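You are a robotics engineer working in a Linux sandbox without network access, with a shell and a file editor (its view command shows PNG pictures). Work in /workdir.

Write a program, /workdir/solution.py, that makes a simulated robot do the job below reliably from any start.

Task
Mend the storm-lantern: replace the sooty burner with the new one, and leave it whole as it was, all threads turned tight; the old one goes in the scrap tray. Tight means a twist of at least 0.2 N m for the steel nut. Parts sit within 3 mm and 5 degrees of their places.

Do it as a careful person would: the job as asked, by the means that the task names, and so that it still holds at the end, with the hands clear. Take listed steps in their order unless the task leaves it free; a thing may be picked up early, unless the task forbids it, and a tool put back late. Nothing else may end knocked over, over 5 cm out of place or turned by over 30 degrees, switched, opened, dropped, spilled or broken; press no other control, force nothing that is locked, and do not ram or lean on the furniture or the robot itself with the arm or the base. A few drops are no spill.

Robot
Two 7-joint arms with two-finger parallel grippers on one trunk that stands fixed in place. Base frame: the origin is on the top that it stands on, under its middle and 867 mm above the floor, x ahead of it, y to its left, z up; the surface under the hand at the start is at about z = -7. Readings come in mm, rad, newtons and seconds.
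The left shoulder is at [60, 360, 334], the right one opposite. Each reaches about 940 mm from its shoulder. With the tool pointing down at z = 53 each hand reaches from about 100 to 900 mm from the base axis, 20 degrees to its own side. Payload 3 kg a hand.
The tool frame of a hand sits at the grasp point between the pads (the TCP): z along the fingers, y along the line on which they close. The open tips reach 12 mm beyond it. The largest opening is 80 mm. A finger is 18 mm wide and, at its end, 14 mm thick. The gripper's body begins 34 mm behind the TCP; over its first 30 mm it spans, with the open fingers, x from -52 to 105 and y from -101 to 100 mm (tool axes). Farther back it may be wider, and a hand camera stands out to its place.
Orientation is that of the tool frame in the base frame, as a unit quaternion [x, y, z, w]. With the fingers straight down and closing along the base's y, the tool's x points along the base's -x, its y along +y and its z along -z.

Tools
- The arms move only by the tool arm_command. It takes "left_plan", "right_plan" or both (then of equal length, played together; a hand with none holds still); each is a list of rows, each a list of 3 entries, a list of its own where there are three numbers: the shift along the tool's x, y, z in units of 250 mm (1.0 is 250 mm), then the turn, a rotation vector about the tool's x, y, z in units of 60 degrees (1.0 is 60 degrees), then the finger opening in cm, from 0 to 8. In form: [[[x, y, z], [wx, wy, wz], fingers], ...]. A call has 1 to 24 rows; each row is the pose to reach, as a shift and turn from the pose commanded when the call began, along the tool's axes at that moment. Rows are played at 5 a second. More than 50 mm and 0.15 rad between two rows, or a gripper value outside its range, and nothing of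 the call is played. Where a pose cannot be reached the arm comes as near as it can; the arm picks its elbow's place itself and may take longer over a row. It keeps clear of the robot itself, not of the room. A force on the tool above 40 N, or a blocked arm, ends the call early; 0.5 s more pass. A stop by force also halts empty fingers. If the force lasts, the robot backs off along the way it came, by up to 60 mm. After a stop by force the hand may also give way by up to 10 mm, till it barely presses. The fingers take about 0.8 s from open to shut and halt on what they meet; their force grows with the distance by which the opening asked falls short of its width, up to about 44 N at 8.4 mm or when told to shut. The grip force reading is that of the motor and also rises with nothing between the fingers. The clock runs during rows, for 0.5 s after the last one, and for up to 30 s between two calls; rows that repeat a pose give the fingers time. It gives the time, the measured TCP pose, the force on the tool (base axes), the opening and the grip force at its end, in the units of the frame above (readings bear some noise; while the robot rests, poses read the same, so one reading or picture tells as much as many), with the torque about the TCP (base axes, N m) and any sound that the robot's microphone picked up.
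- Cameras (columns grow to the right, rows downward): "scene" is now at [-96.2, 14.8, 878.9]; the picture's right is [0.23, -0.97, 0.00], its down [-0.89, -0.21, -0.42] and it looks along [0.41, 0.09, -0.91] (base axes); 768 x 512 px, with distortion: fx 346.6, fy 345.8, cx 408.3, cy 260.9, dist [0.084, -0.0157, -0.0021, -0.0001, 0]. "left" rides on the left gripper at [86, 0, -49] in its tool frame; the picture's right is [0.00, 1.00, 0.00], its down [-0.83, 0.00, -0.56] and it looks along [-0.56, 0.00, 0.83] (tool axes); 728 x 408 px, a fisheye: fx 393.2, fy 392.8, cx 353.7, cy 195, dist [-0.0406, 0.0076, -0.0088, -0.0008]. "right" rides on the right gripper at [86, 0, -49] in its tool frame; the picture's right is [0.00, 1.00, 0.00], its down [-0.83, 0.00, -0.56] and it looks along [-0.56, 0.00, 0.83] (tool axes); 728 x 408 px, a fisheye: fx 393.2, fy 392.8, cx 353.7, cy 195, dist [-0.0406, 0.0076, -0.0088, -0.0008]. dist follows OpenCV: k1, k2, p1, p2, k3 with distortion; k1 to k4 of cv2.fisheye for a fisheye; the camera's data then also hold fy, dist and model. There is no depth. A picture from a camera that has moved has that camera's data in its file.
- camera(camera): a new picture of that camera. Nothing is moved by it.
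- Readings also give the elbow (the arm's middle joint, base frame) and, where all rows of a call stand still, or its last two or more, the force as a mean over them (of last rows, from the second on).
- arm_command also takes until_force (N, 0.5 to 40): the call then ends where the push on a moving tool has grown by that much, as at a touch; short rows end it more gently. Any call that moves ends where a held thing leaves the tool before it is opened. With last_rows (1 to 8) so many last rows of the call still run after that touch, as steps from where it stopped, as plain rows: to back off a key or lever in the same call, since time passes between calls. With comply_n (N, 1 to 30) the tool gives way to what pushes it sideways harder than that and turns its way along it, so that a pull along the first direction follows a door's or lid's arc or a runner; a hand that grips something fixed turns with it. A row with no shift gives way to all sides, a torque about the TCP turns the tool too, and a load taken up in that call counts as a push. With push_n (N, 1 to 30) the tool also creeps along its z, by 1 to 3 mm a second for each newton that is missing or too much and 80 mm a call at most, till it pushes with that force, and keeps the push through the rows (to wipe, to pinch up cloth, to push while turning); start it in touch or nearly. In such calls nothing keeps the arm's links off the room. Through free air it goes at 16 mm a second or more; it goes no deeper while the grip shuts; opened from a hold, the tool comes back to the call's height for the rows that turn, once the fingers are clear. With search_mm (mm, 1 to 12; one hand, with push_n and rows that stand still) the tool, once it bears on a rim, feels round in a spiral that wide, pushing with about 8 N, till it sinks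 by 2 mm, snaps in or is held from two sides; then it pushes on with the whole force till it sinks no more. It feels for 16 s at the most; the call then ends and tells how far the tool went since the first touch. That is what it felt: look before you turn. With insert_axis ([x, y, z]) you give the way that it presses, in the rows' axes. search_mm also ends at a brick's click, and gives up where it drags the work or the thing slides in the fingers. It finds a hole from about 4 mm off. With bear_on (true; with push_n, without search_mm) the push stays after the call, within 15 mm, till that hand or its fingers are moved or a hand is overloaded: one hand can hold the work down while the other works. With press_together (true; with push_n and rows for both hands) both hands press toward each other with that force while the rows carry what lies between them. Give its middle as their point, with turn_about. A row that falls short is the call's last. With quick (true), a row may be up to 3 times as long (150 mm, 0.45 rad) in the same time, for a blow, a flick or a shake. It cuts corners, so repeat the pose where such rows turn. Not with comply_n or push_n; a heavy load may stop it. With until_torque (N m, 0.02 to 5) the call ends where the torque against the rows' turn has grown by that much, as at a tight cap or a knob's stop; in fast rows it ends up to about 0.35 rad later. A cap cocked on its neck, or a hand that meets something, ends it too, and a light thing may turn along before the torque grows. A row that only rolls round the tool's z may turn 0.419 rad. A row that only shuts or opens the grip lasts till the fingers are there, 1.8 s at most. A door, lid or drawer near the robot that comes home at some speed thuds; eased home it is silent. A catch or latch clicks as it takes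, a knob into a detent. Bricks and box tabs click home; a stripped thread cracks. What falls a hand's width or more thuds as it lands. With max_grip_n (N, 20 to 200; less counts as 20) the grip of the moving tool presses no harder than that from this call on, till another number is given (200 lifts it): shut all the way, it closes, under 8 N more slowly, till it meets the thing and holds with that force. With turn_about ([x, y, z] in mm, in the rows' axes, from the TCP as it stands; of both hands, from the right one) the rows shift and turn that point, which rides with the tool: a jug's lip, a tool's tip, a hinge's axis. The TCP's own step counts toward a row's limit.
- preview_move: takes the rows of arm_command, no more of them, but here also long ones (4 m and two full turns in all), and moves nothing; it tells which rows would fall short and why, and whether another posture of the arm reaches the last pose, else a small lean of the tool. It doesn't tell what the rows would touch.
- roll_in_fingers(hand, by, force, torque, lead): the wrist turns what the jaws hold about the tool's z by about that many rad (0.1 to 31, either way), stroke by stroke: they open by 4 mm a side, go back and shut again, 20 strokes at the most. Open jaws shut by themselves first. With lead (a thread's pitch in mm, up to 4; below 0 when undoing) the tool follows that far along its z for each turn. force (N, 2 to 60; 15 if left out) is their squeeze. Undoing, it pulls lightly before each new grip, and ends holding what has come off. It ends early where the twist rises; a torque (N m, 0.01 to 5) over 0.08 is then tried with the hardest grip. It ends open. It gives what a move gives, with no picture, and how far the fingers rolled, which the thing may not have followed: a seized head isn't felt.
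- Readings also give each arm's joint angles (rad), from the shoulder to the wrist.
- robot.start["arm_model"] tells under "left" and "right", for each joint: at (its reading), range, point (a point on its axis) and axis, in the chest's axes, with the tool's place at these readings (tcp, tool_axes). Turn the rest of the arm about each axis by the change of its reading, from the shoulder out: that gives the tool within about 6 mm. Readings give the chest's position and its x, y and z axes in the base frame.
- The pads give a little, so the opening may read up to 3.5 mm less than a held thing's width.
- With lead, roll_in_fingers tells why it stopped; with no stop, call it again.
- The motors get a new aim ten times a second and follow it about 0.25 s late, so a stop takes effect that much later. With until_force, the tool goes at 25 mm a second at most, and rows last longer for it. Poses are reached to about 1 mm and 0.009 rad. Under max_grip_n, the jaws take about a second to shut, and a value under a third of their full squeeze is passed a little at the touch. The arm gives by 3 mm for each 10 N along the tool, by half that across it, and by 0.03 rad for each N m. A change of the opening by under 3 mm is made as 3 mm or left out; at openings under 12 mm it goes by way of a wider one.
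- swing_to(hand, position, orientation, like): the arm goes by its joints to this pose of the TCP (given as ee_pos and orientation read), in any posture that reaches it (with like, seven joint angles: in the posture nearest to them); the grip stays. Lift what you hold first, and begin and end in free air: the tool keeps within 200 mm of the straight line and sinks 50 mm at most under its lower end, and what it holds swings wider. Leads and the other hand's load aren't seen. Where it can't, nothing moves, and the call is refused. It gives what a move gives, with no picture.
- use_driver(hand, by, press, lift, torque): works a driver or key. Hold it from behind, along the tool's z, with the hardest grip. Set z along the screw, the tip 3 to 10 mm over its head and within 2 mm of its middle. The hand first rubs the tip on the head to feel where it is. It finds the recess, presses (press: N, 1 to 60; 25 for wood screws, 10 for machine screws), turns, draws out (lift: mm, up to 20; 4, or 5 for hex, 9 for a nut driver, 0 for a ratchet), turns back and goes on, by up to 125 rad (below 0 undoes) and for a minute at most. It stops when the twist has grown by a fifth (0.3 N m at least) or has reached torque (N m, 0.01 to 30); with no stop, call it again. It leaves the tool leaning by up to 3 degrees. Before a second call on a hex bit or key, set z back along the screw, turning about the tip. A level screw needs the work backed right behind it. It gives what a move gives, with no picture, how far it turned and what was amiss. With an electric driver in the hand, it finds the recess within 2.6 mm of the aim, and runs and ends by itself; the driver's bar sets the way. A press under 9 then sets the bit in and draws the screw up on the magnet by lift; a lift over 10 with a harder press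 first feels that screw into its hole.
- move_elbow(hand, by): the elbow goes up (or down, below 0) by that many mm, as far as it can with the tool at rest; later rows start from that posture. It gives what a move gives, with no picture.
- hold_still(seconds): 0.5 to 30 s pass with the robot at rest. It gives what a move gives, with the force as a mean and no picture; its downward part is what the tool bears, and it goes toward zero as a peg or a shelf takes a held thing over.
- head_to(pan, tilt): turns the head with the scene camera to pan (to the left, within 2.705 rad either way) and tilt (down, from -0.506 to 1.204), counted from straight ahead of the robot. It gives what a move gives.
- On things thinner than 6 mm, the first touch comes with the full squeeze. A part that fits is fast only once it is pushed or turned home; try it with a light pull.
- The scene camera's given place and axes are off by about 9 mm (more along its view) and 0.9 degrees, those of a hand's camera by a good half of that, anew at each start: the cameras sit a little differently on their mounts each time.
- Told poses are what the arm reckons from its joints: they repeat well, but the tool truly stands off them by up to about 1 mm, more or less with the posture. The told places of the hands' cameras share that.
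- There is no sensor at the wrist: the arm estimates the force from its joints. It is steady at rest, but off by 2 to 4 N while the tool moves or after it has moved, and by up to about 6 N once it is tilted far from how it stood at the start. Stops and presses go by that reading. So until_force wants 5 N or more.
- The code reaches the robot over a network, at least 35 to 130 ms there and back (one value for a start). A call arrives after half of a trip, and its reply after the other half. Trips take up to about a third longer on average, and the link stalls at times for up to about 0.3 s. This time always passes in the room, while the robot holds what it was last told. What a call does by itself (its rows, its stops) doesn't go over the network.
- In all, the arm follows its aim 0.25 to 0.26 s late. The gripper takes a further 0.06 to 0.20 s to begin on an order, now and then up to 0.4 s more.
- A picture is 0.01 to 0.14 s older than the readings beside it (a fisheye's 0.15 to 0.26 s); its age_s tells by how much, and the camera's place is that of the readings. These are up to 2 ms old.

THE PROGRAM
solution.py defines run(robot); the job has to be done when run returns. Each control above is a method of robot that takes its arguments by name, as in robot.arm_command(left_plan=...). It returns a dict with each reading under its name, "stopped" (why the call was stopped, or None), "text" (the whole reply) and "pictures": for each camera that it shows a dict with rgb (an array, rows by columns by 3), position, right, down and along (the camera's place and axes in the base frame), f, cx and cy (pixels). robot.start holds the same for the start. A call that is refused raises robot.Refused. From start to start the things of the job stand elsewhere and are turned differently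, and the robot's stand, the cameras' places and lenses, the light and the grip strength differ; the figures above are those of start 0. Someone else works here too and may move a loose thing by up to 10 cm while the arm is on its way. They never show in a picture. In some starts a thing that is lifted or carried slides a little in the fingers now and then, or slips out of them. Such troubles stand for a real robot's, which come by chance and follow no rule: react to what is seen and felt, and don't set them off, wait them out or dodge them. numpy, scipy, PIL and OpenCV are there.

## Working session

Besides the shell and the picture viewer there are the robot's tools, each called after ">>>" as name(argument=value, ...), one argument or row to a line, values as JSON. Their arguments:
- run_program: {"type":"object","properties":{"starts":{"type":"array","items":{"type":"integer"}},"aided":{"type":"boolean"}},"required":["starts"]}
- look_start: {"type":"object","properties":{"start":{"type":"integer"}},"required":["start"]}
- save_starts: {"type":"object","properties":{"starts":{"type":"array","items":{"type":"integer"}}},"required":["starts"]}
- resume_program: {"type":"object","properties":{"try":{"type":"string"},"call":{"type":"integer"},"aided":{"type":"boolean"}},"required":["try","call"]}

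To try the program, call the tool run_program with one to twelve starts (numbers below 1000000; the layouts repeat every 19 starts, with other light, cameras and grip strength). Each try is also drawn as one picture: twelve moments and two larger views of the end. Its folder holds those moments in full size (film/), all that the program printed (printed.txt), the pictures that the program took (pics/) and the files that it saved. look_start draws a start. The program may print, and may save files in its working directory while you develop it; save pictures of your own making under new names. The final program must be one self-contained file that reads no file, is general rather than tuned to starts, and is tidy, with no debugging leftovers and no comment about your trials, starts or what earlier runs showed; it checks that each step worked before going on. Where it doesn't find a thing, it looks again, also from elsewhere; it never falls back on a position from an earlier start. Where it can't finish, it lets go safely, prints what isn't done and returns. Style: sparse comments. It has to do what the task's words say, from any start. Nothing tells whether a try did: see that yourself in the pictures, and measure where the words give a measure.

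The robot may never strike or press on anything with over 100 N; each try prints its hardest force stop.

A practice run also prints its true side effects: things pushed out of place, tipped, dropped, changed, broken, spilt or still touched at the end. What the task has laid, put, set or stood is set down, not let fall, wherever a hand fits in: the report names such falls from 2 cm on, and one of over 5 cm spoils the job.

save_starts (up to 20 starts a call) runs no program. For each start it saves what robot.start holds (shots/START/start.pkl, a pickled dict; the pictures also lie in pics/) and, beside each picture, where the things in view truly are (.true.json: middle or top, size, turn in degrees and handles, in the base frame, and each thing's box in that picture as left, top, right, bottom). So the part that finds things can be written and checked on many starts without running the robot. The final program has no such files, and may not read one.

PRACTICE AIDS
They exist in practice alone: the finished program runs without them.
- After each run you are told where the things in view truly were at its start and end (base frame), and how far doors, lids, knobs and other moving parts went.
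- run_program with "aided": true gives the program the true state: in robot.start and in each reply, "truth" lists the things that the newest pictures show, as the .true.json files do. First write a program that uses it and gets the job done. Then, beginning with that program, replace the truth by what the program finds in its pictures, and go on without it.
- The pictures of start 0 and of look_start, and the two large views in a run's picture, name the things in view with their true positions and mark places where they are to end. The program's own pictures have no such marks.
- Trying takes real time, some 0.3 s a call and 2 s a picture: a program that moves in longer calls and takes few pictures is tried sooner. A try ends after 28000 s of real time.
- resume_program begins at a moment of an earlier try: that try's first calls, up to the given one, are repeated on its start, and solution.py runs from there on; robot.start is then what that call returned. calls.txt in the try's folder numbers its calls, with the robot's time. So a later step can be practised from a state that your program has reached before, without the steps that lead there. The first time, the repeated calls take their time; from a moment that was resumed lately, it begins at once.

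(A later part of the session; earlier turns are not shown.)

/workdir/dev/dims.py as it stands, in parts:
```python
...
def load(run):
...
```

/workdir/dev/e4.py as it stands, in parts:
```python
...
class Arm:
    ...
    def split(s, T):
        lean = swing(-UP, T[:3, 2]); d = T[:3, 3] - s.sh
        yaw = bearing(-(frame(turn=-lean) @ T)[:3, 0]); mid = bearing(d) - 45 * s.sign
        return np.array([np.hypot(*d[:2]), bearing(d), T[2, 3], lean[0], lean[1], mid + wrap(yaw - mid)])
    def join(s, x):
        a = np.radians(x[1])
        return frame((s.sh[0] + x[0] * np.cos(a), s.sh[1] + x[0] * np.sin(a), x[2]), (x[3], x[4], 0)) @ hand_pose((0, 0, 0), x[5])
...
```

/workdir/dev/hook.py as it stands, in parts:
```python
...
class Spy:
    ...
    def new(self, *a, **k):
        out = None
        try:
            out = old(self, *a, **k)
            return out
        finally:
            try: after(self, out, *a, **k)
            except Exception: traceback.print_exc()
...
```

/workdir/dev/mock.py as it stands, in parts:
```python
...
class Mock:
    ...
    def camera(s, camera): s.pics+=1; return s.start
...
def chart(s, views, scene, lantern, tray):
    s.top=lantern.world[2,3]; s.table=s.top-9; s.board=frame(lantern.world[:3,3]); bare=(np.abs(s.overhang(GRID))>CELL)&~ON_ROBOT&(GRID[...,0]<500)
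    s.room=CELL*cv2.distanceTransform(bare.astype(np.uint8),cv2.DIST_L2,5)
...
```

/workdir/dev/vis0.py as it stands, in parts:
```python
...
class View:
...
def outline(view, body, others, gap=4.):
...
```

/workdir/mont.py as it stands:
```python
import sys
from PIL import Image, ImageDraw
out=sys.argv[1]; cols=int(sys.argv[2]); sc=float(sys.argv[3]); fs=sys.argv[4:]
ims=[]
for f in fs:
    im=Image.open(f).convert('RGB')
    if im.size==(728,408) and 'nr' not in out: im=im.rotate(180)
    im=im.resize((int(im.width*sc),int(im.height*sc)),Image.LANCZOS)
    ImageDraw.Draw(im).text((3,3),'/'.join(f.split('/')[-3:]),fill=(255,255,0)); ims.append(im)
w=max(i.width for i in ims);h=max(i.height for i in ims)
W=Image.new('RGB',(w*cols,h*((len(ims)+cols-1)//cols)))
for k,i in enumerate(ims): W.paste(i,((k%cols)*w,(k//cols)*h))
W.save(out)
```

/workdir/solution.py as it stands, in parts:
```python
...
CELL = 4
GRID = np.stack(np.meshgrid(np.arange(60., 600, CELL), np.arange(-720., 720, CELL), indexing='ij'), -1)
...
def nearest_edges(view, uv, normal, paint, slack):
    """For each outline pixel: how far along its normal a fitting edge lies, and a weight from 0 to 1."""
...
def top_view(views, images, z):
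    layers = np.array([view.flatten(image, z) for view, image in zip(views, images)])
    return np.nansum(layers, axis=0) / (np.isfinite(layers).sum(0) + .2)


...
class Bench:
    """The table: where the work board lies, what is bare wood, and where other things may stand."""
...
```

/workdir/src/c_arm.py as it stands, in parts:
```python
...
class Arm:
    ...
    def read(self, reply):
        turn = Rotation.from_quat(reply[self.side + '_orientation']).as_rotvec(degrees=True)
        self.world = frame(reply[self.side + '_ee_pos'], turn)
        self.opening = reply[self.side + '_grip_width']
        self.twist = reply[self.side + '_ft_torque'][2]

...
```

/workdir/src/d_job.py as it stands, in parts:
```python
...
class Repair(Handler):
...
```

```bash
cd /workdir && grep -v '^ *$' runs/014_start1/printed.txt | sed 's/the force on the tool changed by as much as was asked.*/TOUCH/; s/stopped in row//' | cut -c1-230 | awk 'NR<=22 || (NR>34 && NR<46) || NR>66' | head -85
```

```text
   6.5    swing right [0.513, -0.483, -1.176, 1.902, -0.449, 1.449, 0.134] [380.2, -769.6, 449.6] 
  17.8    swing left [0.515, -0.483, -1.178, 1.901, -0.445, 1.449, 0.136] [380.0, 770.0, 449.9] 
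  20.9    swing right [-0.878, -0.134, -0.028, 1.92, -0.003, 1.358, -0.206] [379.8, -769.6, 449.6] 
  34.9  inspect #21 True lantern [248 -30  99] err [ 2.4 -0.2  1.7] yaw -102 e0.1 s0.77
  53.7  calibrated right [ 85.6   2.1 -46.9] [-27.  -26.9  86.9] lantern [248 -30  99] err [-0.1  0.5 -0.1] yaw -102 e0.4
  69.0    swing right [0.518, -0.482, -1.18, 1.897, -0.447, 1.456, 0.138] [379.9, -769.6, 450.2] 
  72.1    swing left [-0.836, -0.133, -0.068, 1.918, -0.009, 1.36, -0.201] [380.2, 770.0, 450.2] 
  88.1    preview left hand would fall short: row 4, 5, 6 (row 4: joint 1, 2, 7 at its end (1 is at the shoulder); short by 3.0 mm and 1.431 rad; another posture of the arm reaches the last pose)
  88.1    preview left hand would fall short: row 5, 6, 7, 8 (row 5: joint 1, 2, 7 at its end (1 is at the shoulder); short by 2.0 mm and 1.082 rad; another posture of the arm reaches the last pose)
  88.1  calibrated left [ 81.7   3.5 -48.2] [-26.8 -26.7  86.4] lantern [248 -30  99] err [ 0.5 -0.4 -0. ] yaw -102 e0.5
 104.4    swing left [0.52, -0.482, -1.182, 1.897, -0.449, 1.456, 0.138] [380.0, 769.9, 449.8] 
 107.4    swing right [-0.855, -0.134, -0.051, 1.92, -0.007, 1.356, -0.204] [380.0, -770.2, 449.5] 
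 116.9  inspect #67 True new burner [302 185  29] err [ 0.4  1.3 -0.5] s0.67
 130.3    swing right [0.515, -0.483, -1.178, 1.901, -0.447, 1.449, 0.14] [379.8, -769.9, 449.7] 
 133.4    swing left [-0.853, -0.134, -0.051, 1.92, -0.007, 1.358, -0.204] [379.9, 769.7, 449.7] 
 143.2  inspect #77 True scrap tray [ 240 -207   17] err [-0.4 -1.9 -2.4] yaw -110 e0.5 s0.76
 143.2 DONE #77 get_bearings [] real 160
 150.9   watch #81 l lantern [248 -30  99] err [ 1.7 -0.2 -0.4] yaw -102 e0.8 s0.67 | nut [259  24 179] err [ 1.4 -0.1 -0.2] s0.69 rel [ 55.1   0.  180.9]
 157.3   grip #86 l [260.5  23.6 186.8] off [ 0.1 -0.3 -0. ] yaw -252 lean 0 w 26.2 gf 50.2 f [-5.7 -0.9  0.6] elb 605 nut [260  24 179] err [ 0.4 -0.1 -0.2]
 160.7   turn 296 w 25.9 tz -0.01 [(99.0, -102.0, 0), (180.0, -166.0, 0), (179.0, -102.0, 0)]
 166.8   watch #91 l lantern [248 -30  99] err [ 1.3  0.1 -0.6] yaw -102 e0.3 s0.68 | nut [260  24 180] err [ 0.4  0.  -0.5] s0.70 rel [ 55.1   0.  181.8]
 172.0   grip #94 l [260.4  23.6 188.1] off [-0.  -0.4  0.6] yaw -253 lean 0 w 26.2 gf 28.9 f [-2.4 -1.5  1. ] elb 529 nut [260  24 180] err [ 0.4  0.  -0.5]
 241.7   turn 296 w 25.9 tz -0.17 [(99.0, -100.0, 0), (184.0, -127.0, 0), (179.0, -100.0, 0)]
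 247.9   watch #138 l lantern [249 -28  99] err [ 1.2  0.9 -0.7] yaw -100 e-0.3 s0.69 | nut [259  26 184] err [ 1.   1.1 -0.5] s0.72 rel [ 55.    0.  185.9]
 255.2   grip #143 l [259.7  26.9 190.9] off [-0.3 -0.2 -0.6] yaw -251 lean 0 w 26.2 gf 29.2 f [-1.4 -0.7  0.3] elb 478 nut [259  26 184] err [ 1.   1.1 -0.5]
 258.9   turn 296 w 26.2 tz -0.07 [(99.0, -100.0, 0), (185.0, 170.0, 0), (179.0, -100.0, 0)]
 264.7   watch #148 l lantern [249 -27  99] err [ 1.2  0.2 -0.7] yaw -100 e-0.2 s0.69 | nut [259  27 185] err [ 0.9  0.4 -0.6] s0.72 rel [ 55.1  -0.  186.8]
 271.0   grip #152 l [259.9  27.3 192.3] off [-0.  -0.1 -0.1] yaw -252 lean 0 w 26.2 gf 28.5 f [-1.9  0.4 -0.6] elb 488 nut [259  27 185] err [ 0.9  0.4 -0.6]
 274.4   turn 296 w 26.2 tz -0.11 [(99.0, -100.0, 0), (185.0, 106.0, 0), (179.0, -100.0, 0)]
 276.2 DONE #154 unscrew ['nut'] real 402
 283.4   watch #159 l nut [420  80  75] err [ 0.7 -0.2 -0.2] s0.81 rel [-0.1 -0.  -0.1]
 287.4    #161 left [419.8  80.   12.5] f [-2.2, 0.1, -0.1] [' 10 (left hand): TOUCH
 290.0   watch #164 l nut [419  79   5] err [ 1.1  0.6 -0.6] s0.59
 405.0   turn 296 w 25.6 tz -0.15 [(99.0, -100.0, 0), (5.0, 62.0, 0), (185.0, 169.0, 0)]
 410.8   watch #233 l lantern [249 -28  99] err [ 1.4 -0.4  0.1] yaw -100 e-0.4 s0.73 | nut [240 -82 185] err [ 0.4 -0.4  0.2] s0.76 rel [-54.9   0.  186.8]
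 418.0   grip #238 l [240.5 -82.9 193.5] off [ 0.1 -0.5  0.3] yaw -261 lean 0 w 25.9 gf 28.2 f [-0.7 -0.6  1.9] elb 649 nut [240 -82 185] err [ 0.4 -0.4  0.2]
 421.4   turn 296 w 25.6 tz 0.01 [(99.0, -100.0, 0), (5.0, 62.0, 0), (185.0, 108.0, 0)]
 423.2 DONE #240 unscrew ['nut'] real 630
 423.2    preview left hand would fall short: row 5, 6, 7, 8 (row 5: the arm would meet the robot's body; short by 9.0 mm and 1.396 rad; another posture of the arm reaches the last pose)
 423.2    preview left hand would fall short: row 5, 6, 7, 8 (row 5: the arm would meet the robot's body; short by 9.0 mm and 1.361 rad; another posture of the arm reaches the last pose)
 432.2   watch #247 l nut [ 379 -141   74] err [ 0.9  0.4 -0.3] s0.81 rel [-0.3  0.   0.4]
 435.6    #249 left [ 383.  -147.7   27.5] f [-0.8, -0.5, -0.9] ['the left forearm leant on something, up to 60 N', 'hardest press of base, trunk or arm so far: 60 N', 'stops so far: 1', ' 7 (left hand): the arm was blocked (forea
Trying again:  7 (left hand): the arm was blocked (forearm on something outside); the commanded pose is now the measured one
 438.3    #251 left [ 382.5 -147.    83.1] f [-1.4, 0.3, -1.2] ['the left forearm leant on something, up to 5 N', 'hardest press of base, trunk or arm so far: 60 N', 'stops so far: 1']
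 439.9    #252 left [ 399.5 -159.3   83.2] f [-1.0, 1.4, 0.0] ['hardest press of base, trunk or arm so far: 60 N', 'stops so far: 1']
 439.9   watch #253 l nut [ 399 -159   74] err [ 0.8 -0.4  0.7] tilt 0/1 s0.73 rel [-0.4  0.   0.5]
 441.4    #254 left [ 399.4 -159.5   26.9] f [-1.4, 0.1, -0.9] ['hardest press of base, trunk or arm so far: 60 N', 'stops so far: 1']
 443.9    #255 left [ 399.9 -159.8   13.5] f [-3.3, -0.1, 2.0] ['hardest press of base, trunk or arm so far: 60 N', 'stops so far: 1', ' 9 (left hand): TOUCH
 445.1    #256 left [ 399.9 -159.8   13.4] f [-3.0, 0.0, 1.5] ['hardest press of base, trunk or arm so far: 60 N', 'stops so far: 1']
 446.5    #257 left [ 399.3 -159.3   48.8] f [-1.2, 0.9, 0.4] ['hardest press of base, trunk or arm so far: 60 N', 'stops so far: 1']
 446.5   watch #258 l nut [ 399 -160    5] err [ 1.   0.1 -0.6] s0.59
 446.5 DONE #258 remove ['nut'] real 687
 448.7    #260 left [ 399.7 -160.4  230.4] f [-1.4, -0.2, 0.1] ['hardest press of base, trunk or arm so far: 60 N', 'stops so far: 1']
 451.3    #261 left [250.4 -27.9 231.3] f [-1.4, -1.5, -0.1] ['hardest press of base, trunk or arm so far: 60 N', 'stops so far: 1']
 452.3    #262 left [250.9 -28.3 211.2] f [-1.9, 0.9, 0.1] ['hardest press of base, trunk or arm so far: 60 N', 'stops so far: 1']
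 452.3   watch #263 l lantern [249 -28  99] err [ 0.6  0.  -0. ] yaw -101 e0.5 s0.63 | hood [249 -28 179] err [0.6 0.1 0.3] yaw -100 e-0.5 s0.62 rel [  0.   -0.1 168. ]
 453.6    #264 left [249.3 -27.3 203.2] f [-1.2, 0.7, -0.8] ['hardest press of base, trunk or arm so far: 60 N', 'stops so far: 1']
 454.6    #265 left [249.9 -28.3 198.8] f [-1.3, 0.5, -0.2] ['hardest press of base, trunk or arm so far: 60 N', 'stops so far: 1']
 455.6    #266 left [250.  -28.4 196.5] f [-1.6, 0.9, 0.1] ['hardest press of base, trunk or arm so far: 60 N', 'stops so far: 1']
 457.4    #267 left [249.3 -27.8 173.9] f [-0.6, -1.0, -0.4] ['hardest press of base, trunk or arm so far: 60 N', 'stops so far: 1']
 459.2    #268 left [249.3 -27.7 173.9] f [-0.8, -0.7, -0.1] ['hardest press of base, trunk or arm so far: 60 N', 'stops so far: 1']
 459.2   grip #268 l [249.3 -27.7 173.9] off [-0.3  0.2 -0.4] yaw -100 lean 0 w 65.0 gf 28.2 f [-0.8 -0.7 -0.1] elb 655 hood [249 -28 179] err [0.6 0.1 0.3] yaw -101 e0.5
 461.6    #269 left [249.1 -27.4 203.7] f [-1.7, 1.9, -0.1] ['hardest press of base, trunk or arm so far: 60 N', 'stops so far: 1']
 463.8    #271 left [249.  -27.4 224.6] f [-1.5, -0.3, -0.1] ['hardest press of base, trunk or arm so far: 60 N', 'stops so far: 1']
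 466.6    #272 left [420.7 -39.7 223.2] f [-2.4, -0.1, -0.9] ['hardest press of base, trunk or arm so far: 60 N', 'stops so far: 1']
 468.4    #273 left [419.6 -39.5  82.7] f [-0.4, 0.3, 0.9] ['hardest press of base, trunk or arm so far: 60 N', 'stops so far: 1']
 468.4   watch #274 l hood [419 -40  88] err [ 0.5  0.6 -0.2] yaw 180 e-0.0 s0.63 rel [-0.1 -0.1 -0.1]
 469.9    #275 left [419.3 -39.3  26.7] f [-2.0, 0.8, -1.4] ['hardest press of base, trunk or arm so far: 60 N', 'stops so far: 1']
 472.4    #276 left [419.9 -39.6  13.5] f [-2.5, -0.6, 0.5] ['hardest press of base, trunk or arm so far: 60 N', 'stops so far: 1', ' 9 (left hand): TOUCH
 474.0    #277 left [419.6 -39.4  13.5] f [-1.9, -1.2, -0.1] ['hardest press of base, trunk or arm so far: 60 N', 'stops so far: 1']
 475.4    #278 left [419.  -39.2  50. ] f [-2.0, 0.0, -0.4] ['hardest press of base, trunk or arm so far: 60 N', 'stops so far: 1']
 475.4   watch #279 l hood [419 -40  19] err [-0.   0.9 -0.3] yaw 180 e-0.0 s0.74
 475.4 DONE #279 remove ['hood'] real 729
 479.9    #281 left [419.9 -40.1 232.7] f [-2.6, -0.9, -0.2] ['hardest press of base, trunk or arm so far: 60 N', 'stops so far: 1']
 481.7    #282 left [249.1 -27.8 232.5] f [-1.4, 1.8, 0.3] ['hardest press of base, trunk or arm so far: 60 N', 'stops so far: 1']
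 482.7    #283 left [248.9 -27.5 192.7] f [-2.1, -1.3, 0.7] ['hardest press of base, trunk or arm so far: 60 N', 'stops so far: 1']
 482.7   watch #284 l lantern [249 -28  99] err [0.5 0.1 0. ] yaw -101 e0.6 s0.59 | chimney [249 -28 110] err [ 0.2 -0.1  0.5] s0.61 rel [ -0.2   0.3 150.1]
 484.1    #285 left [248.8 -27.7 185.3] f [-2.4, -1.1, 0.9] ['hardest press of base, trunk or arm so far: 60 N', 'stops so far: 1']
 485.1    #286 left [248.9 -27.9 180.8] f [-1.4, -0.7, 0.2] ['hardest press of base, trunk or arm so far: 60 N', 'stops so far: 1']
 486.1    #287 left [249.8 -28.9 179. ] f [-1.3, -0.5, 0.5] ['hardest press of base, trunk or arm so far: 60 N', 'stops so far: 1']
 487.9    #288 left [249.1 -27.2 156.5] f [-3.1, -0.7, 1.1] ['hardest press of base, trunk or arm so far: 60 N', 'stops so far: 1']
 490.3    #289 left [249.1 -27.2 156.4] f [-3.0, -0.7, 1.2] ['hardest press of base, trunk or arm so far: 60 N', 'stops so far: 1']
 490.3   grip #289 l [249.1 -27.2 156.4] off [-0.1  0.9 -0.1] yaw -143 lean 0 w 55.7 gf 19.2 f [-3.  -0.7  1.2] elb 652 chimney [248 -27 110] err [ 1.2 -1.1  0.5]
 491.9    #290 left [248.9 -27.6 169.9] f [-2.5, 0.9, 0.1] ['hardest press of base, trunk or arm so far: 60 N', 'stops so far: 1']
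 494.9    #292 left [248.6 -27.6 309.8] f [0.3, 1.5, -0.9] ['hardest press of base, trunk or arm so far: 60 N', 'stops so far: 1']
```

```bash
cd /workdir && python - <<'E'
import pickle,numpy as np
np.set_printoptions(precision=2,suppress=True,linewidth=200)
L=[l for l in pickle.load(open('runs/014_start1/log.pkl','rb')) if l['kind']=='call']
prev={}
k=0
for l in L:
    s=l['side']; q=np.array(l['rep'][s+'_joint angles'])
    if s in prev and np.abs(q-prev[s]).max()>.5 and (l['n']<120 or 150<l['n']<185 or l['n']>235):
        print(l['n'],s[0],len(l['args'][s+'_plan']),np.array(l['rep'][s+'_ee_pos'],int),q,np.array(l['rep'][s+'_elbow'],int)); k+=1
    prev[s]=q
    if k>62: break
E
grep -v '^ *$' runs/014_start1/printed.txt | grep -n -B12 -m1 "passed its limit" | cut -c1-200 | sed 's/.hardest press.*at 60 N.//'
```

```text
7 l 9 [344 480 389] [ 0.09 -0.47 -0.33  2.33 -0.23  1.78 -0.15] [-11 393 651]
10 l 9 [379 770 449] [-0.17 -0.18 -0.69  1.92 -0.11  1.36 -0.12] [ 59 412 656]
13 r 17 [ 343 -160  450] [-0.33 -0.47  0.64  2.1   0.39  1.95  0.23] [  -5 -286  646]
16 r 9 [ 344 -480  389] [-0.57 -0.46  0.23  2.34 -0.08  1.74 -0.37] [  13 -307  652]
19 r 15 [247 -33 390] [ 0.24 -0.74  0.65  2.45  0.43  1.34 -1.09] [-111 -351  612]
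28 r 10 [250 -30 258] [ 0.07 -0.7   0.97  2.66  0.67  1.03 -0.25] [-112 -303  606]
31 r 9 [250 -30 257] [-0.09 -0.89  1.11  2.64  0.85  1.17  0.66] [-154 -266  563]
34 r 24 [250 -30 257] [ 0.45 -0.49  0.61  2.69  0.36  0.89 -2.1 ] [ -41 -356  645]
37 r 9 [250 -30 257] [ 0.64 -0.45  0.42  2.7   0.23  0.87 -3.05] [ -15 -374  651]
39 r 6 [250 -30 450] [ 0.64 -0.61  0.32  2.32  0.18  1.41 -3.05] [ -47 -408  639]
40 r 24 [ 399 -517  450] [-0.49 -0.58  0.04  2.33  0.03  1.4  -1.12] [ -31 -306  642]
41 r 11 [ 379 -770  449] [-0.84 -0.13 -0.07  1.92 -0.01  1.36 -0.2 ] [  82 -393  658]
45 l 24 [235 -65 450] [-0.   -0.28  1.16  1.85 -0.06  1.71 -0.81] [  5 283 647]
51 l 10 [247 -29 256] [ 0.34 -0.34  0.78  2.54  0.31  0.86 -2.07] [ -5 322 652]
54 l 9 [248 -29 256] [ 0.5  -0.29  0.62  2.54  0.22  0.85 -3.05] [ 14 331 656]
58 l 6 [247 -29 450] [ 0.52 -0.47  0.5   2.18  0.22  1.39 -3.08] [-27 365 649]
59 l 24 [399 511 450] [-0.6  -0.6   0.14  2.34  0.08  1.4  -1.19] [-25 288 641]
60 l 11 [380 770 449] [-0.95 -0.13  0.04  1.92  0.01  1.36 -0.21] [ 86 390 658]
64 r 24 [400  83 450] [-0.19 -0.04  1.09  1.78  0.03  1.37 -0.2 ] [ 100 -292  651]
66 r 8 [302 185 152] [ 0.3   0.6   0.9   2.01 -0.64  0.84  0.17] [ 250 -233  567]
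68 r 8 [301 184 449] [ 0.08  0.25  1.2   1.63 -0.23  1.42 -0.09] [ 159 -274  633]
69 r 24 [ 399 -665  449] [-0.79 -0.33  0.05  2.12  0.01  1.35 -0.35] [  46 -339  660]
74 l 24 [400 -91 450] [ 0.02  0.01  0.91  1.76 -0.01  1.38 -0.97] [112 293 650]
76 l 9 [ 240 -206  127] [ 0.5   0.59  0.79  2.02 -0.6   0.77 -0.79] [229 200 563]
79 l 16 [259  23 243] [-1.    0.73  2.03  2.63 -0.76  1.04 -2.8 ] [220 475 593]
87 l 14 [259  23 187] [-1.68  0.23  2.69  2.73 -0.18  0.63  1.93] [ 94 364 659]
90 l 14 [260  23 222] [-0.83  0.98  1.86  2.62 -1.02  1.2  -2.63] [287 490 529]
95 l 14 [260  23 189] [-1.44  0.28  2.43  2.73 -0.3   0.64  2.  ] [116 378 655]
98 l 14 [260  24 224] [-0.78  1.1   1.85  2.61 -1.09  1.3  -2.59] [308 494 497]
105 l 14 [260  24 189] [-1.31  0.32  2.29  2.72 -0.39  0.67  2.08] [131 389 651]
108 l 14 [260  24 224] [-0.77  1.16  1.84  2.61 -1.13  1.35 -2.56] [317 498 481]
115 l 14 [261  25 190] [-1.33  0.32  2.31  2.72 -0.38  0.67  2.08] [130 390 652]
118 l 14 [260  25 225] [-0.77  1.16  1.85  2.61 -1.12  1.35 -2.56] [316 498 482]
153 l 14 [260  27 192] [-1.37  0.32  2.35  2.73 -0.37  0.67  2.07] [127 393 652]
157 l 7 [420  80 230] [-1.32  0.31  1.97  2.49 -0.39  0.82  0.94] [150 403 645]
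158 l 6 [420  79  82] [-0.27  0.39  0.83  2.5  -0.68  0.46  1.14] [243 347 604]
165 l 5 [419  79 222] [-0.5  -0.27  1.18  2.5   0.36  0.78  0.4 ] [ 48 267 646]
166 l 24 [298 -46 222] [ 0.14 -0.11  0.9   2.46  0.13  0.75 -2.37] [ 66 293 653]
167 l 10 [240 -81 222] [ 0.33 -0.08  0.86  2.44  0.09  0.75 -3.44] [ 68 291 652]
172 l 14 [239 -81 187] [ 0.48  0.03  0.7   2.46 -0.03  0.66  1.82] [ 99 279 648]
175 l 14 [239 -81 224] [ 0.7  -0.06  0.48  2.44  0.04  0.76 -3.4 ] [ 75 296 653]
182 l 14 [240 -81 189] [ 0.74  0.02  0.44  2.46 -0.01  0.66  1.8 ] [ 96 280 649]
239 l 14 [240 -82 193] [ 0.98  0.01  0.2   2.45 -0.01  0.68  1.81] [ 92 280 649]
245 l 7 [ 379 -140  231] [ 0.86  0.25  0.15  2.01 -0.06  0.88  1.04] [154 233 620]
261 l 10 [250 -27 231] [ 0.72 -0.21  0.4   2.57  0.12  0.77 -0.73] [ 46 330 659]
272 l 11 [420 -39 223] [ 0.59  0.12  0.25  2.22 -0.04  0.81 -2.27] [145 278 638]
282 l 6 [249 -27 232] [ 0.68 -0.22  0.44  2.57  0.14  0.77 -1.47] [ 41 329 659]
293 l 12 [ 400 -300  307] [ 0.87  0.71  0.36  1.13 -0.23  1.35 -0.9 ] [209 140 522]
303 l 8 [249 -27 215] [ 0.63 -0.18  0.5   2.59  0.13  0.72 -1.37] [ 47 320 658]
314 l 9 [ 239 -209  248] [ 0.7   0.28  0.59  1.97 -0.2   0.95 -2.08] [148 225 618]
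324 l 15 [302 186 178] [ 0.37 -0.51  0.33  3.01  0.27  0.64 -1.13] [-31 366 648]
334 l 8 [302 185 250] [ 0.22 -0.76  0.46  2.92  0.38  0.97 -1.24] [-108  359  612]
345 l 9 [251 -28 450] [ 0.37 -0.5   0.61  2.17  0.27  1.41 -1.52] [-43 349 644]
346 l 24 [381 769 451] [-0.74 -0.13 -0.15  1.92 -0.03  1.36 -0.19] [ 80 395 658]
350 r 22 [ 495 -507  450] [-0.38 -0.32  0.04  2.11  0.01  1.35 -2.53] [  42 -349  659]
351 r 9 [ 495 -508  131] [-0.34  0.12  0.01  2.54 -0.01  0.49 -2.52] [ 172 -399  638]
355 r 22 [ 425 -650  194] [-0.53 -0.02 -0.14  2.5  -0.01  0.66  0.07] [ 118 -408  652]
383 r 8 [ 421 -656  448] [-0.47 -0.31 -0.18  2.1  -0.07  1.33  0.11] [  37 -365  659]
171- 571.9   watch #344 l lantern [249 -28  99] err [ 0.6 -0.  -0.9] yaw -101 e0.9 s0.64 | new burner [250 -28  68] err [ 0.4  0.1 -0.1] s0.50 rel [ 0.3 -0.8 71.5]
172- 571.9 DONE #344 install ['new burner'] real 866
173- 578.2    #345 left [251.4 -28.5 450.5] f [-1.0, -0.5, 0.1] ['hardest press of base, trunk or arm so far: 60 N', 'stops so far: 1']
174- 583.6    #346 left [381.3 769.7 451.7] f [-1.9, 0.1, -0.3] ['hardest press of base, trunk or arm so far: 60 N', 'stops so far: 1']
175- 586.5    swing left [0.518, -0.48, -1.183, 1.897, -0.442, 1.452, 0.136] [380.2, 770.3, 450.1] 
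176- 589.5    swing right [-0.866, -0.136, -0.038, 1.922, -0.007, 1.354, -0.208] [380.1, -770.0, 450.2] 
177- 594.6    #350 right [ 495.6 -507.9  450.2] f [-0.8, 1.0, -2.1] ['hardest press of base, trunk or arm so far: 60 N', 'stops so far: 1']
178- 597.0    #351 right [ 495.  -508.8  131.2] f [-0.4, 1.5, -1.8] ['hardest press of base, trunk or arm so far: 60 N', 'stops so far: 1']
179- 597.0   watch #352 r chimney [ 399 -299   52] err [  26.2 -351.7    0.5] s0.57
180-Trying again: the chimney is not where it was
181- 602.7    #354 right [ 495.3 -508.9  194.4] f [-0.5, -0.6, -1.0] ['hardest press of base, trunk or arm so far: 60 N', 'stops so far: 1']
182- 607.7    #355 right [ 425.1 -650.6  194.3] f [2.5, 1.0, -1.4] ['hardest press of base, trunk or arm so far: 60 N', 'stops so far: 1']
183: 608.9    #356 right [ 425.5 -650.7  159.3] f [-0.1, 2.2, 3.1] [, 'stopped in row 3 (right hand): the forc
```

```bash
cd /workdir && cat > pl.sh <<'E'
#!/bin/sh
grep -v '^ *$' runs/$1/printed.txt | sed "s/'hardest press[^']*',* *//; s/'stops so far[^']*',* *//; s/'stopped in row [0-9]* ([a-z]* hand): the force on the tool changed by.*/TOUCH/; s/stopped in row//" | grep -v '\[\]$' | sed 's/  */ /g; s/\[ /[/g; s/ \]/]/g' | cut -c1-${2:-210}
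E
chmod +x pl.sh; ./pl.sh 014_start1 | awk '$1>490 && $1<572' ; echo; ./pl.sh 014_start11 | grep -m2 "leant"; ./pl.sh 014_start5 | grep -n "DONE\|Trying" | head -40
```

```text
 490.3 grip #289 l [249.1 -27.2 156.4] off [-0.1 0.9 -0.1] yaw -143 lean 0 w 55.7 gf 19.2 f [-3. -0.7 1.2] elb 652 chimney [248 -27 110] err [1.2 -1.1 0.5]
 499.7 watch #295 l chimney [399 -299 121] err [0.6 -0.2 0.7] tilt 1/0 s0.28 rel [0.1 -0.3 -0.7]
 503.4 #297 left [400.2 -299.8 98.8] f [1.0, 1.0, 0.0] [TOUCH
 506.2 watch #300 l chimney [399 -299 52] err [96.3 -209.4 -2.6] s0.47
 506.2 DONE #300 remove ['chimney'] real 778
 516.1 watch #305 l lantern [249 -28 99] err [0.6 0. -0.9] yaw -101 e0.7 s0.69 | sooty burner [249 -28 68] err [0.5 0. -0.7] s0.60 rel [-0. 0.2 70.9]
 523.1 grip #310 l [249.2 -27.9 76.3] off [-0.3 0.1 -0.] yaw -136 lean 0 w 33.0 gf 28.1 f [-0.3 -0.7 0.4] elb 622 sooty burner [249 -28 68] err [0.5 0. -0.7]
 531.1 watch #316 l scrap tray [240 -207 17] err [-0.9 0.6 -1.7] yaw -110 e0.5 s0.65 | sooty burner [239 -210 100] err [0.4 0.4 0.2] tilt 1/0 s0.69 rel [-0.1 -0.2 -0.6]
 534.8 #318 left [238.6 -206.9 41.7] f [-1.6, 0.0, -0.2] [TOUCH
 537.5 watch #321 l sooty burner [237 -207 33] err [1.6 0.1 -0.3] s0.36
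 537.5 DONE #321 scrap [] real 822
 548.4 watch #326 l new burner [302 186 29] err [0.4 -0.3 -0.1] s0.62
 555.1 grip #331 l [302.7 186.7 37.2] off [0.3 1. -0.7] yaw -90 lean 0 w 32.6 gf 28.3 f [-1.8 0.5 2.5] elb 628 new burner [302 186 29] err [0.4 -0.3 -0.1]
 563.7 watch #337 l lantern [249 -28 99] err [0.2 0.2 -1.3] yaw -101 e0.4 s0.63 | new burner [249 -28 122] err [0.3 0.3 -0.4] s0.53 rel [-0.9 -0.1 -0.8]
 565.2 watch #339 l lantern [249 -28 99] err [0.7 0.3 -1.3] yaw -101 e0.4 s0.64 | new burner [248 -27 86] err [0.9 -0.1 -0.4] tilt 1/0 s0.53 rel [-1. -0.1 -0.7]
 571.9 watch #344 l lantern [249 -28 99] err [0.6 -0. -0.9] yaw -101 e0.9 s0.64 | new burner [250 -28 68] err [0.4 0.1 -0.1] s0.50 rel [0.3 -0.8 71.5]
 571.9 DONE #344 install ['new burner'] real 866

 233.0 #146 left [381.5 159.5 33.9] f [0.0, 0.5, -1.2] ['the left forearm leant on something, up to 44 N', ' 4 (left hand): the arm was blocked (forearm on something outside); the commanded pose is now th']
 235.5 #148 left [380.9 159.9 81.4] f [-0.3, -0.5, 0.0] ['the left forearm leant on something, up to 8 N',]
16: 150.0 DONE #80 get_bearings [] real 175
41: 281.4 DONE #156 unscrew ['nut'] real 406
45: 295.0 DONE #166 remove ['nut'] real 431
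70: 429.5 DONE #242 unscrew ['nut'] real 626
74: 444.1 DONE #252 remove ['nut'] real 651
80:Trying again: the hood is not where it was
84: 490.5 DONE #280 remove ['hood'] real 710
90: 519.9 DONE #301 remove ['chimney'] real 754
99: 571.7 DONE #327 scrap [] real 823
108: 628.6 DONE #357 install ['new burner'] real 887
114: 661.9 DONE #381 install ['chimney'] real 928
116:Trying again: the hood is not where it was
123: 693.5 DONE #407 install ['hood'] real 967
129: 727.2 DONE #431 install ['nut'] real 1011
163: 909.0 DONE #543 run_down ['nut'] real 1300
166:Trying again: 6 (right hand): the arm was blocked (forearm on something outside); the commanded pose is now the measured one
170:Trying again: 6 (right hand): the arm was blocked (forearm on something outside); the commanded pose is now the measured one
174:Trying again: 6 (right hand): the arm was blocked (forearm on something outside); the commanded pose is now the measured one
178:Trying again: 7 (right hand): the arm was blocked (forearm on something outside); the commanded pose is now the measured one
189: 992.9 DONE #597 install ['nut'] real 1479
220:1151.4 DONE #693 run_down ['nut'] real 1703
233:Trying again: the lantern is not where it was
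247:Trying again: the lantern is not where it was
264:1276.6 DONE #777 tighten ['nut'] real 1933
277:Trying again: the lantern has moved
279:Trying again: the lantern has moved
292:Trying again: the lantern is not where it was
305:Trying again: the lantern is not where it was
318:Trying again: the lantern is not where it was
331:Trying again: the lantern is not where it was
344:Trying again: the lantern is not where it was
358:Trying again: the lantern is not where it was
371:1618.2 DONE #988 tighten ['nut'] real 2577
```

```bash
cd /workdir && ./pl.sh 014_start5 170 | sed -n '77,83p;87,89p;109,113p;115,128p;183,188p' ; ./pl.sh 014_start5 | sed -n '130,163p;190,233p' | grep "turn\|grip" | awk '/grip/{printf "%s %s %s %s ", $5,$6,$7,$18} /turn/{$1="";print}' ; python mont.py v/b.png 2 0.9 runs/014_start1/pics/{295,300}_left.png runs/014_start5/pics/$(./pl.sh 014_start5 | sed -n 79p | grep -o '#[0-9]*' | tr -d '#')_*.png runs/014_start1/pics/321_left.png
```

```text
 463.4 watch #266 l hood [440 120 89] err [0.2 -0.3 0.3] yaw -120 e0.2 tilt 1/0 s0.58 rel [-0.3 0. 0.3]
 466.9 #268 left [440.8 120.5 19.5] f [0.2, 1.4, 0.7] [TOUCH
 469.6 watch #271 l hood [439 121 24] err [0.6 -1.4 3.7] yaw -121 e0.8 tilt 0/8 s0.28
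Trying again: the hood is not where it was
 478.8 swing left [0.518, -0.478, -1.182, 1.897, -0.445, 1.456, 0.134] [380.3, 769.6, 450.2] 
 481.9 swing right [-0.881, -0.134, -0.024, 1.922, -0.003, 1.354, -0.208] [379.9, -770.1, 449.7] 
 490.5 inspect #280 True hood [439 121 24] err [2.6 1.6 -0.1] yaw -121 e0.8 tilt 0/8 s0.65
 513.2 watch #296 r chimney [300 220 132] err [0.3 -0.2 -1.1] tilt 1/0 s0.38 rel [1.1 -0.2 0.4]
 517.3 #298 right [299.6 222. 108.] f [2.3, -0.6, -1.2] [TOUCH
 519.9 watch #301 r chimney [300 221 62] err [-0.1 -0.4 -0.3] s0.54
 637.5 watch #362 r chimney [300 221 62] err [-0.9 2.5 -2.4] s0.41
 644.8 grip #367 r [299.5 223.6 106.1] off [0.3 0.1 0.5] yaw 132 lean 0 w 55.0 gf 16.8 f [1.9 0.7 2.] elb 520 chimney [301 222 62] err [-1.9 1.5 -2.4]
 652.9 watch #373 r lantern [258 31 100] err [1. 0. -1.6] yaw -113 e-1.0 s0.57 | chimney [258 29 166] err [0.7 2.6 -4.2] tilt 1/0 s0.51 rel [-1.6 -0.2 2.2]
 654.4 watch #375 r lantern [258 31 100] err [0.1 -0.2 -1.6] yaw -113 e-0.3 s0.56 | chimney [259 28 133] err [0.1 2.7 -5.1] tilt 0/1 s0.55 rel [-1. -0.2 3.1]
 661.9 watch #381 r lantern [258 31 100] err [0.6 -0. -1.1] yaw -113 e-0.3 s0.57 | chimney [258 31 111] err [0.8 2.3 -1.5] s0.42 rel [2.1 0.7 149.3]
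 667.1 watch #386 r hood [439 121 24] err [1.3 0.1 -2.1] yaw -121 e0.2 tilt 0/8 s0.37
Trying again: the hood is not where it was
 668.7 watch #389 r hood [439 121 24] err [1.1 0.3 -2.9] yaw -121 e0.4 tilt 0/8 s0.38
 675.7 grip #394 r [439.7 121.3 15.9] off [-0.4 0. -0.2] yaw 59 lean 0 w 65.2 gf 25.8 f [2.6 0.9 0.3] elb 471 hood [438 121 24] err [2.1 0.3 -2.9] yaw -120 e-0.6 tilt 0/8
 682.8 watch #399 r lantern [258 31 100] err [2.3 0.3 -1.] yaw -113 e-0.7 s0.75 | hood [258 30 253] err [0.7 0.2 -2.3] yaw -113 e0.1 tilt 4/8 s0.49 rel [0.5 -0. -0.4]
 685.3 watch #402 r lantern [258 31 100] err [0.6 -0. -0.9] yaw -113 e-0.3 s0.79 | hood [259 31 217] err [0.9 0.1 -1.6] yaw -114 e0.5 tilt 0/5 s0.51 rel [0.5 -0. -0.6]
 691.0 #404 right [258.5 31.4 174.] f [4.4, -1.3, 1.6] [TOUCH
 693.5 watch #407 r lantern [258 31 100] err [0. -0.1 -1.2] yaw -113 e-0.6 s0.77 | hood [258 31 180] err [-0.2 0. -0.6] yaw -114 e0.3 s0.80 rel [0. 0.2 168.2]
 693.5 DONE #407 install ['hood'] real 967
 703.2 watch #412 r nut [399 279 5] err [-0.2 0.4 -0.4] s0.72
 710.0 grip #417 r [398. 279.4 12.7] off [-0.8 -0. 0.1] yaw 126 lean 0 w 26.2 gf 25.3 f [3.9 -0.5 1.4] elb 409 nut [399 279 5] err [-0.2 0.4 -0.4]
 716.8 watch #422 r lantern [258 31 100] err [0. 0.4 -1.1] yaw -113 e-0.7 s0.69 | nut [278 80 244] err [0.6 0.8 -1.] tilt 0/1 s0.73 rel [0.3 -0.1 -0.2]
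 718.3 watch #424 r lantern [258 31 100] err [0.1 -0.4 -1.2] yaw -113 e-0.6 s0.63 | nut [279 80 208] err [0.1 0.7 -0.2] tilt 0/1 s0.74 rel [0.2 -0.1 -0.2]
 727.2 watch #431 r lantern [258 31 100] err [0.3 -0.7 -1.4] yaw -113 e-0.6 s0.64 | nut [280 81 186] err [0.3 0.4 -1.] s0.66 rel [55.6 0.3 187.1]
 976.4 grip #583 r [400.7 -19.4 14.3] off [0.7 -0.1 1.1] yaw 126 lean 0 w 25.6 gf 28.7 f [3.2 -0.3 -0.4] elb 574 nut [401 -19 6] err [-1. -0.3 -0.8]
 978.1 #584 right [400.2 -19.5 32.] f [2.3, -0.2, -2.0] ['the right forearm leant on something, up to 7 N',]
 982.8 watch #588 r lantern [259 34 100] err [0.8 -1.3 -0.1] yaw -115 e-0.5 s0.73 | nut [237 -17 247] err [-0.1 0.3 -0.1] tilt 0/1 s0.74 rel [-0.7 -0. 0.4]
 984.3 watch #590 r lantern [259 34 100] err [-0.4 -0.7 -0.2] yaw -115 e-0.3 s0.71 | nut [236 -17 211] err [0.2 0.2 0.3] tilt 0/1 s0.78 rel [-0.5 -0. 0.2]
 990.3 #594 right [235.5 -16.8 193.8] f [4.3, -0.6, -0.3] [TOUCH
 992.9 watch #597 r lantern [259 33 100] err [0.1 0.2 -0.2] yaw -116 e0.1 s0.73 | nut [235 -16 186] err [0.6 -0.1 -0.3] s0.78 rel [-54.6 -0.4 186.5]
[279.9 82. 193.6] gf  turn -260 w 25.8 tz 0.15 [(100.0, -113.0, 0), (185.0, 160.0, 0), (5.0, -7.0, 0)]
[280.1 82.3 192.9] gf  turn -252 w 26.2 tz 0.02 [(100.0, -113.0, 0), (184.0, -93.0, 0), (5.0, -7.0, 0)]
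[280. 81.5 192.3] gf  turn -248 w 25.8 tz 0.05 [(100.0, -113.0, 0), (184.0, 22.0, 0), (5.0, -7.0, 0)]
[280. 82.4 191.9] gf  turn -248 w 26.2 tz 0.04 [(100.0, -113.0, 0), (183.0, 135.0, 0), (5.0, -7.0, 0)]
[280.3 82.7 191.2] gf  turn -248 w 26.6 tz -0.01 [(100.0, -113.0, 0), (182.0, -114.0, 0), (5.0, -7.0, 0)]
[280.6 82.7 191.5] gf  turn -248 w 25.9 tz 0.11 [(100.0, -114.0, 0), (182.0, -4.0, 0), (5.0, -7.0, 0)]
[280.6 82.9 189.5] gf  turn -252 w 25.8 tz 0.09 [(100.0, -113.0, 0), (181.0, 108.0, 0), (5.0, -7.0, 0)]
[281. 83.4 189.4] gf  turn -252 w 26.6 tz 0.01 [(100.0, -114.0, 0), (180.0, -143.0, 0), (5.0, -7.0, 0)]
[280.7 83.1 187.8] gf  turn -252 w 25.9 tz -0.12 [(100.0, -114.0, 0), (180.0, 47.0, 0), (5.0, -7.0, 0)]
[281.1 83.8 187.2] gf  turn -252 w 25.9 tz 0.03 [(100.0, -115.0, 0), (180.0, 46.0, 0), (5.0, -7.0, 0)]
[281.6 82.8 187.7] gf  turn -252 w 26.2 tz -0.04 [(100.0, -115.0, 0), (180.0, 42.0, 0), (5.0, -7.0, 0)]
[235.1 -16.8 193.9] gf  turn -252 w 26.1 tz -0.01 [(100.0, -116.0, 0), (180.0, 42.0, 0), (185.0, 55.0, 0)]
[235. -16.6 192.5] gf  turn -252 w 26.4 tz 0.08 [(100.0, -116.0, 0), (180.0, 41.0, 0), (184.0, 163.0, 0)]
[234.8 -16.8 191.8] gf  turn -252 w 26.6 tz 0.01 [(100.0, -116.0, 0), (180.0, 41.0, 0), (184.0, -89.0, 0)]
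[234.9 -16.9 191.2] gf  turn -252 w 25.9 tz 0.12 [(100.0, -116.0, 0), (180.0, 41.0, 0), (183.0, 18.0, 0)]
[234.7 -16.4 189.9] gf  turn -252 w 26.6 tz 0.07 [(100.0, -116.0, 0), (180.0, 41.0, 0), (182.0, 127.0, 0)]
[234.6 -17.1 189.3] gf  turn -252 w 26.2 tz 0.15 [(100.0, -116.0, 0), (180.0, 41.0, 0), (181.0, -126.0, 0)]
[234.8 -17.2 189.3] gf  turn -252 w 26.2 tz 0.05 [(100.0, -115.0, 0), (180.0, 42.0, 0), (181.0, -18.0, 0)]
[235.7 -18.3 188.] gf  turn -252 w 26.6 tz 0.11 [(100.0, -115.0, 0), (180.0, 42.0, 0), (180.0, 90.0, 0)]
[235.3 -18.2 187.6] gf  turn -252 w 26.2 tz 0.17 [(100.0, -116.0, 0), (180.0, 41.0, 0), (180.0, -65.0, 0)]
[234.7 -18.1 186.9] gf  turn -252 w 26.2 tz -0.03 [(100.0, -117.0, 0), (180.0, 40.0, 0), (180.0, -66.0, 0)]
[233. -17.7 186.3] gf  turn -10 w 25.6 tz 0.33 [(100.0, -117.0, 0), (180.0, 40.0, 0), (180.0, -68.0, 0)]
 turn -10 w 25.8 tz 0.56 [(100.0, -117.0, 0), (180.0, 40.0, 0), (180.0, -75.0, 0)]
 turn -10 w 26.2 tz 0.39 [(100.0, -117.0, 0), (180.0, 40.0, 0), (180.0, -76.0, 0)]
 turn -10 w 25.9 tz 0.06 [(100.0, -117.0, 0), (180.0, 40.0, 0), (180.0, -76.0, 0)]
 turn -10 w 25.6 tz 0.35 [(100.0, -118.0, 0), (180.0, 39.0, 0), (180.0, -77.0, 0)]
 turn -10 w 25.6 tz 0.18 [(100.0, -128.0, 0), (180.0, 30.0, 0), (180.0, -87.0, 0)]
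 turn -10 w 25.6 tz 0.23 [(100.0, -137.0, 0), (180.0, 21.0, 0), (180.0, -96.0, 0)]
 turn -10 w 25.8 tz 0.23 [(100.0, -145.0, 0), (180.0, 12.0, 0), (180.0, -105.0, 0)]
 turn -10 w 25.8 tz 0.11 [(100.0, -155.0, 0), (180.0, 2.0, 0), (180.0, -115.0, 0)]Traceback (most recent call last):
  File "/workdir/mont.py", line 6, in <module>
    im=Image.open(f).convert('RGB')
       ~~~~~~~~~~^^^
    fp = builtins.open(filename, "rb")
FileNotFoundError: [Errno 2] No such file or directory: 'runs/014_start1/pics/295_left.png'
```

```bash
cd /workdir && cat > dev/rp.py <<'E'
import pickle, glob, sys, time
exec(''.join(open('src/'+f).read() for f in ('a_geom.py','b_vision.py','c_arm.py','d_job.py')))
from PIL import Image, ImageDraw
np.set_printoptions(precision=1, suppress=True, linewidth=200)
class Run:
    def __init__(s, name):
        s.log=pickle.load(open(f'runs/{name}/log.pkl','rb')); s.pics=[l for l in s.log if l['kind']=='pic']
        fs=sorted([f for f in glob.glob(f'runs/{name}/pics/*.png') if '/000_' not in f],key=lambda f:int(f.split('/')[-1].split('_')[0]))
        for l,f in zip(s.pics,fs): l['file']=f
        if len(fs)!=len(s.pics): print('pics',len(fs),len(s.pics))
        class R: start=pickle.load(open('shots/1/start.pkl','rb'))
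        s.job=Repair(R); s.by={l['n']:l for l in s.pics}
        for l in s.log:
            if l['kind']=='bench': vars(s.job.bench).update(l)
    def state(s, st):
        j=s.job
        for t,(n,p,b,lost) in zip(j.things,st):
            t.pose,t.lost=p,lost; t.base={None:None,'lantern':j.lantern,'left':j.arms[0],'right':j.arms[1]}[b]
    def view(s, l, when='before', final_cam=False):
        l=s.by[l] if isinstance(l,int) else l
        a=s.job.arms[l['side']=='right']; a.world=l['tool']; a.camera.pose=[p for p in s.pics if p['side']==l['side']][-1]['camera'] if final_cam else l['camera']
        s.state(l.get(when,l['before'])); s.arm=a
        for b in s.job.arms: b.load=next((t for t in s.job.things if t.base is b),None)
        rgb=cv2.imdecode(l['png'],1) if 'png' in l else np.array(Image.open(l['file']).convert('RGB'))
        v=View(dict(l['lens'],rgb=rgb),l['tool'],a.camera,l['opening']); v.l=l; return v
    def draw(s, v, things=None, rot=True):
        im=v.lens['rgb'].copy()
        for t in things if things is not None else s.job.scene:
            _,uv,nm,pt=outline(v,t,s.job.scene); _,w=nearest_edges(v,uv,nm,pt,1.5)
            for p,x in zip(uv,w): cv2.circle(im,tuple(np.round(p).astype(int)),1,(int(255*(1-x)),int(255*x),0),-1)
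        return Image.fromarray(im).rotate(180*rot)
def sheet(ims,cols,sc=1,out='v/a.png'):
    ims=[i.resize((int(i.width*sc),int(i.height*sc)),Image.LANCZOS) for i in ims]; w=max(i.width for i in ims); h=max(i.height for i in ims)
    W=Image.new('RGB',(w*cols,h*((len(ims)+cols-1)//cols)))
    for k,i in enumerate(ims): W.paste(i,((k%cols)*w,(k//cols)*h))
    W.save(out)
def bench_pic(r):
    V=[r.view(l,final_cam=True) for l in r.pics[:4]]; j=r.job
    r.state(next(l for l in r.pics if 'after' in l)['after']); B=Bench(); B.chart(V,j.scene,j.lantern,j.tray); r.B=B
    im=np.nan_to_num(np.dstack([top_view(V,[v.rgb[...,c] for v in V],B.table) for c in range(3)])); im2=im*.6; im2[...,1]+=(B.room>0)*90
    for p in B.clutter[::-1]:
        i,k=((p[:2]-GRID[0,0])/CELL).astype(int); im2[i:i+2,k:k+2]=(45+p[2],0,200)
    return Image.fromarray(np.hstack([im[::-1,::-1],im2[::-1,::-1]]).clip(0,255).astype(np.uint8))
E
cat > dev/t2.py <<'E'
exec(open('dev/rp.py').read())
R=[Run('014_start%d'%s) for s in (1,5,11)]
sheet([bench_pic(r) for r in R],1,2)
r=R[0]; ims=[r.draw(r.view(n),[r.job.chimney]) for n in (295,300)]; r=R[1]; ims+=[r.draw(r.view(n,'after'),[r.job.chimney]) for n in (362,375)]
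sheet(ims,2,1,'v/b.png')
E
python dev/t2.py; grep -h "out of reach" runs/0*/printed.txt | head -2 | cut -c1-500
```

```text
scrapset r t 250.0 p [ 240.7 -206.2  214.6] err [  0.7   0.8 173.1] yaw -20.3/-20.0 q7 0.173 w 33.0 gf 17.7 f [-0.5  0.5 -1.8] tz -0.01  ['right hand out of reach, approached as far as the arm can: row 9 (row 9: joint 2, 4 at its end (1 is at the shoulder); short by 7.0 mm and 0.0 rad)']
scrapset r t 239.2 p [ 255.4 -250.4  244.3] err [ -0.6   5.6 205.8] yaw 1.3/-1.0 q7 -0.372 w 33.0 gf 18.7 f [-1.7 -2.2  0.2] tz 0.05  ["right hand out of reach, approached as far as the arm can: row 8 (row 8: the arm would meet the robot's body; short by 5.0 mm and 0.035 rad)"]
```

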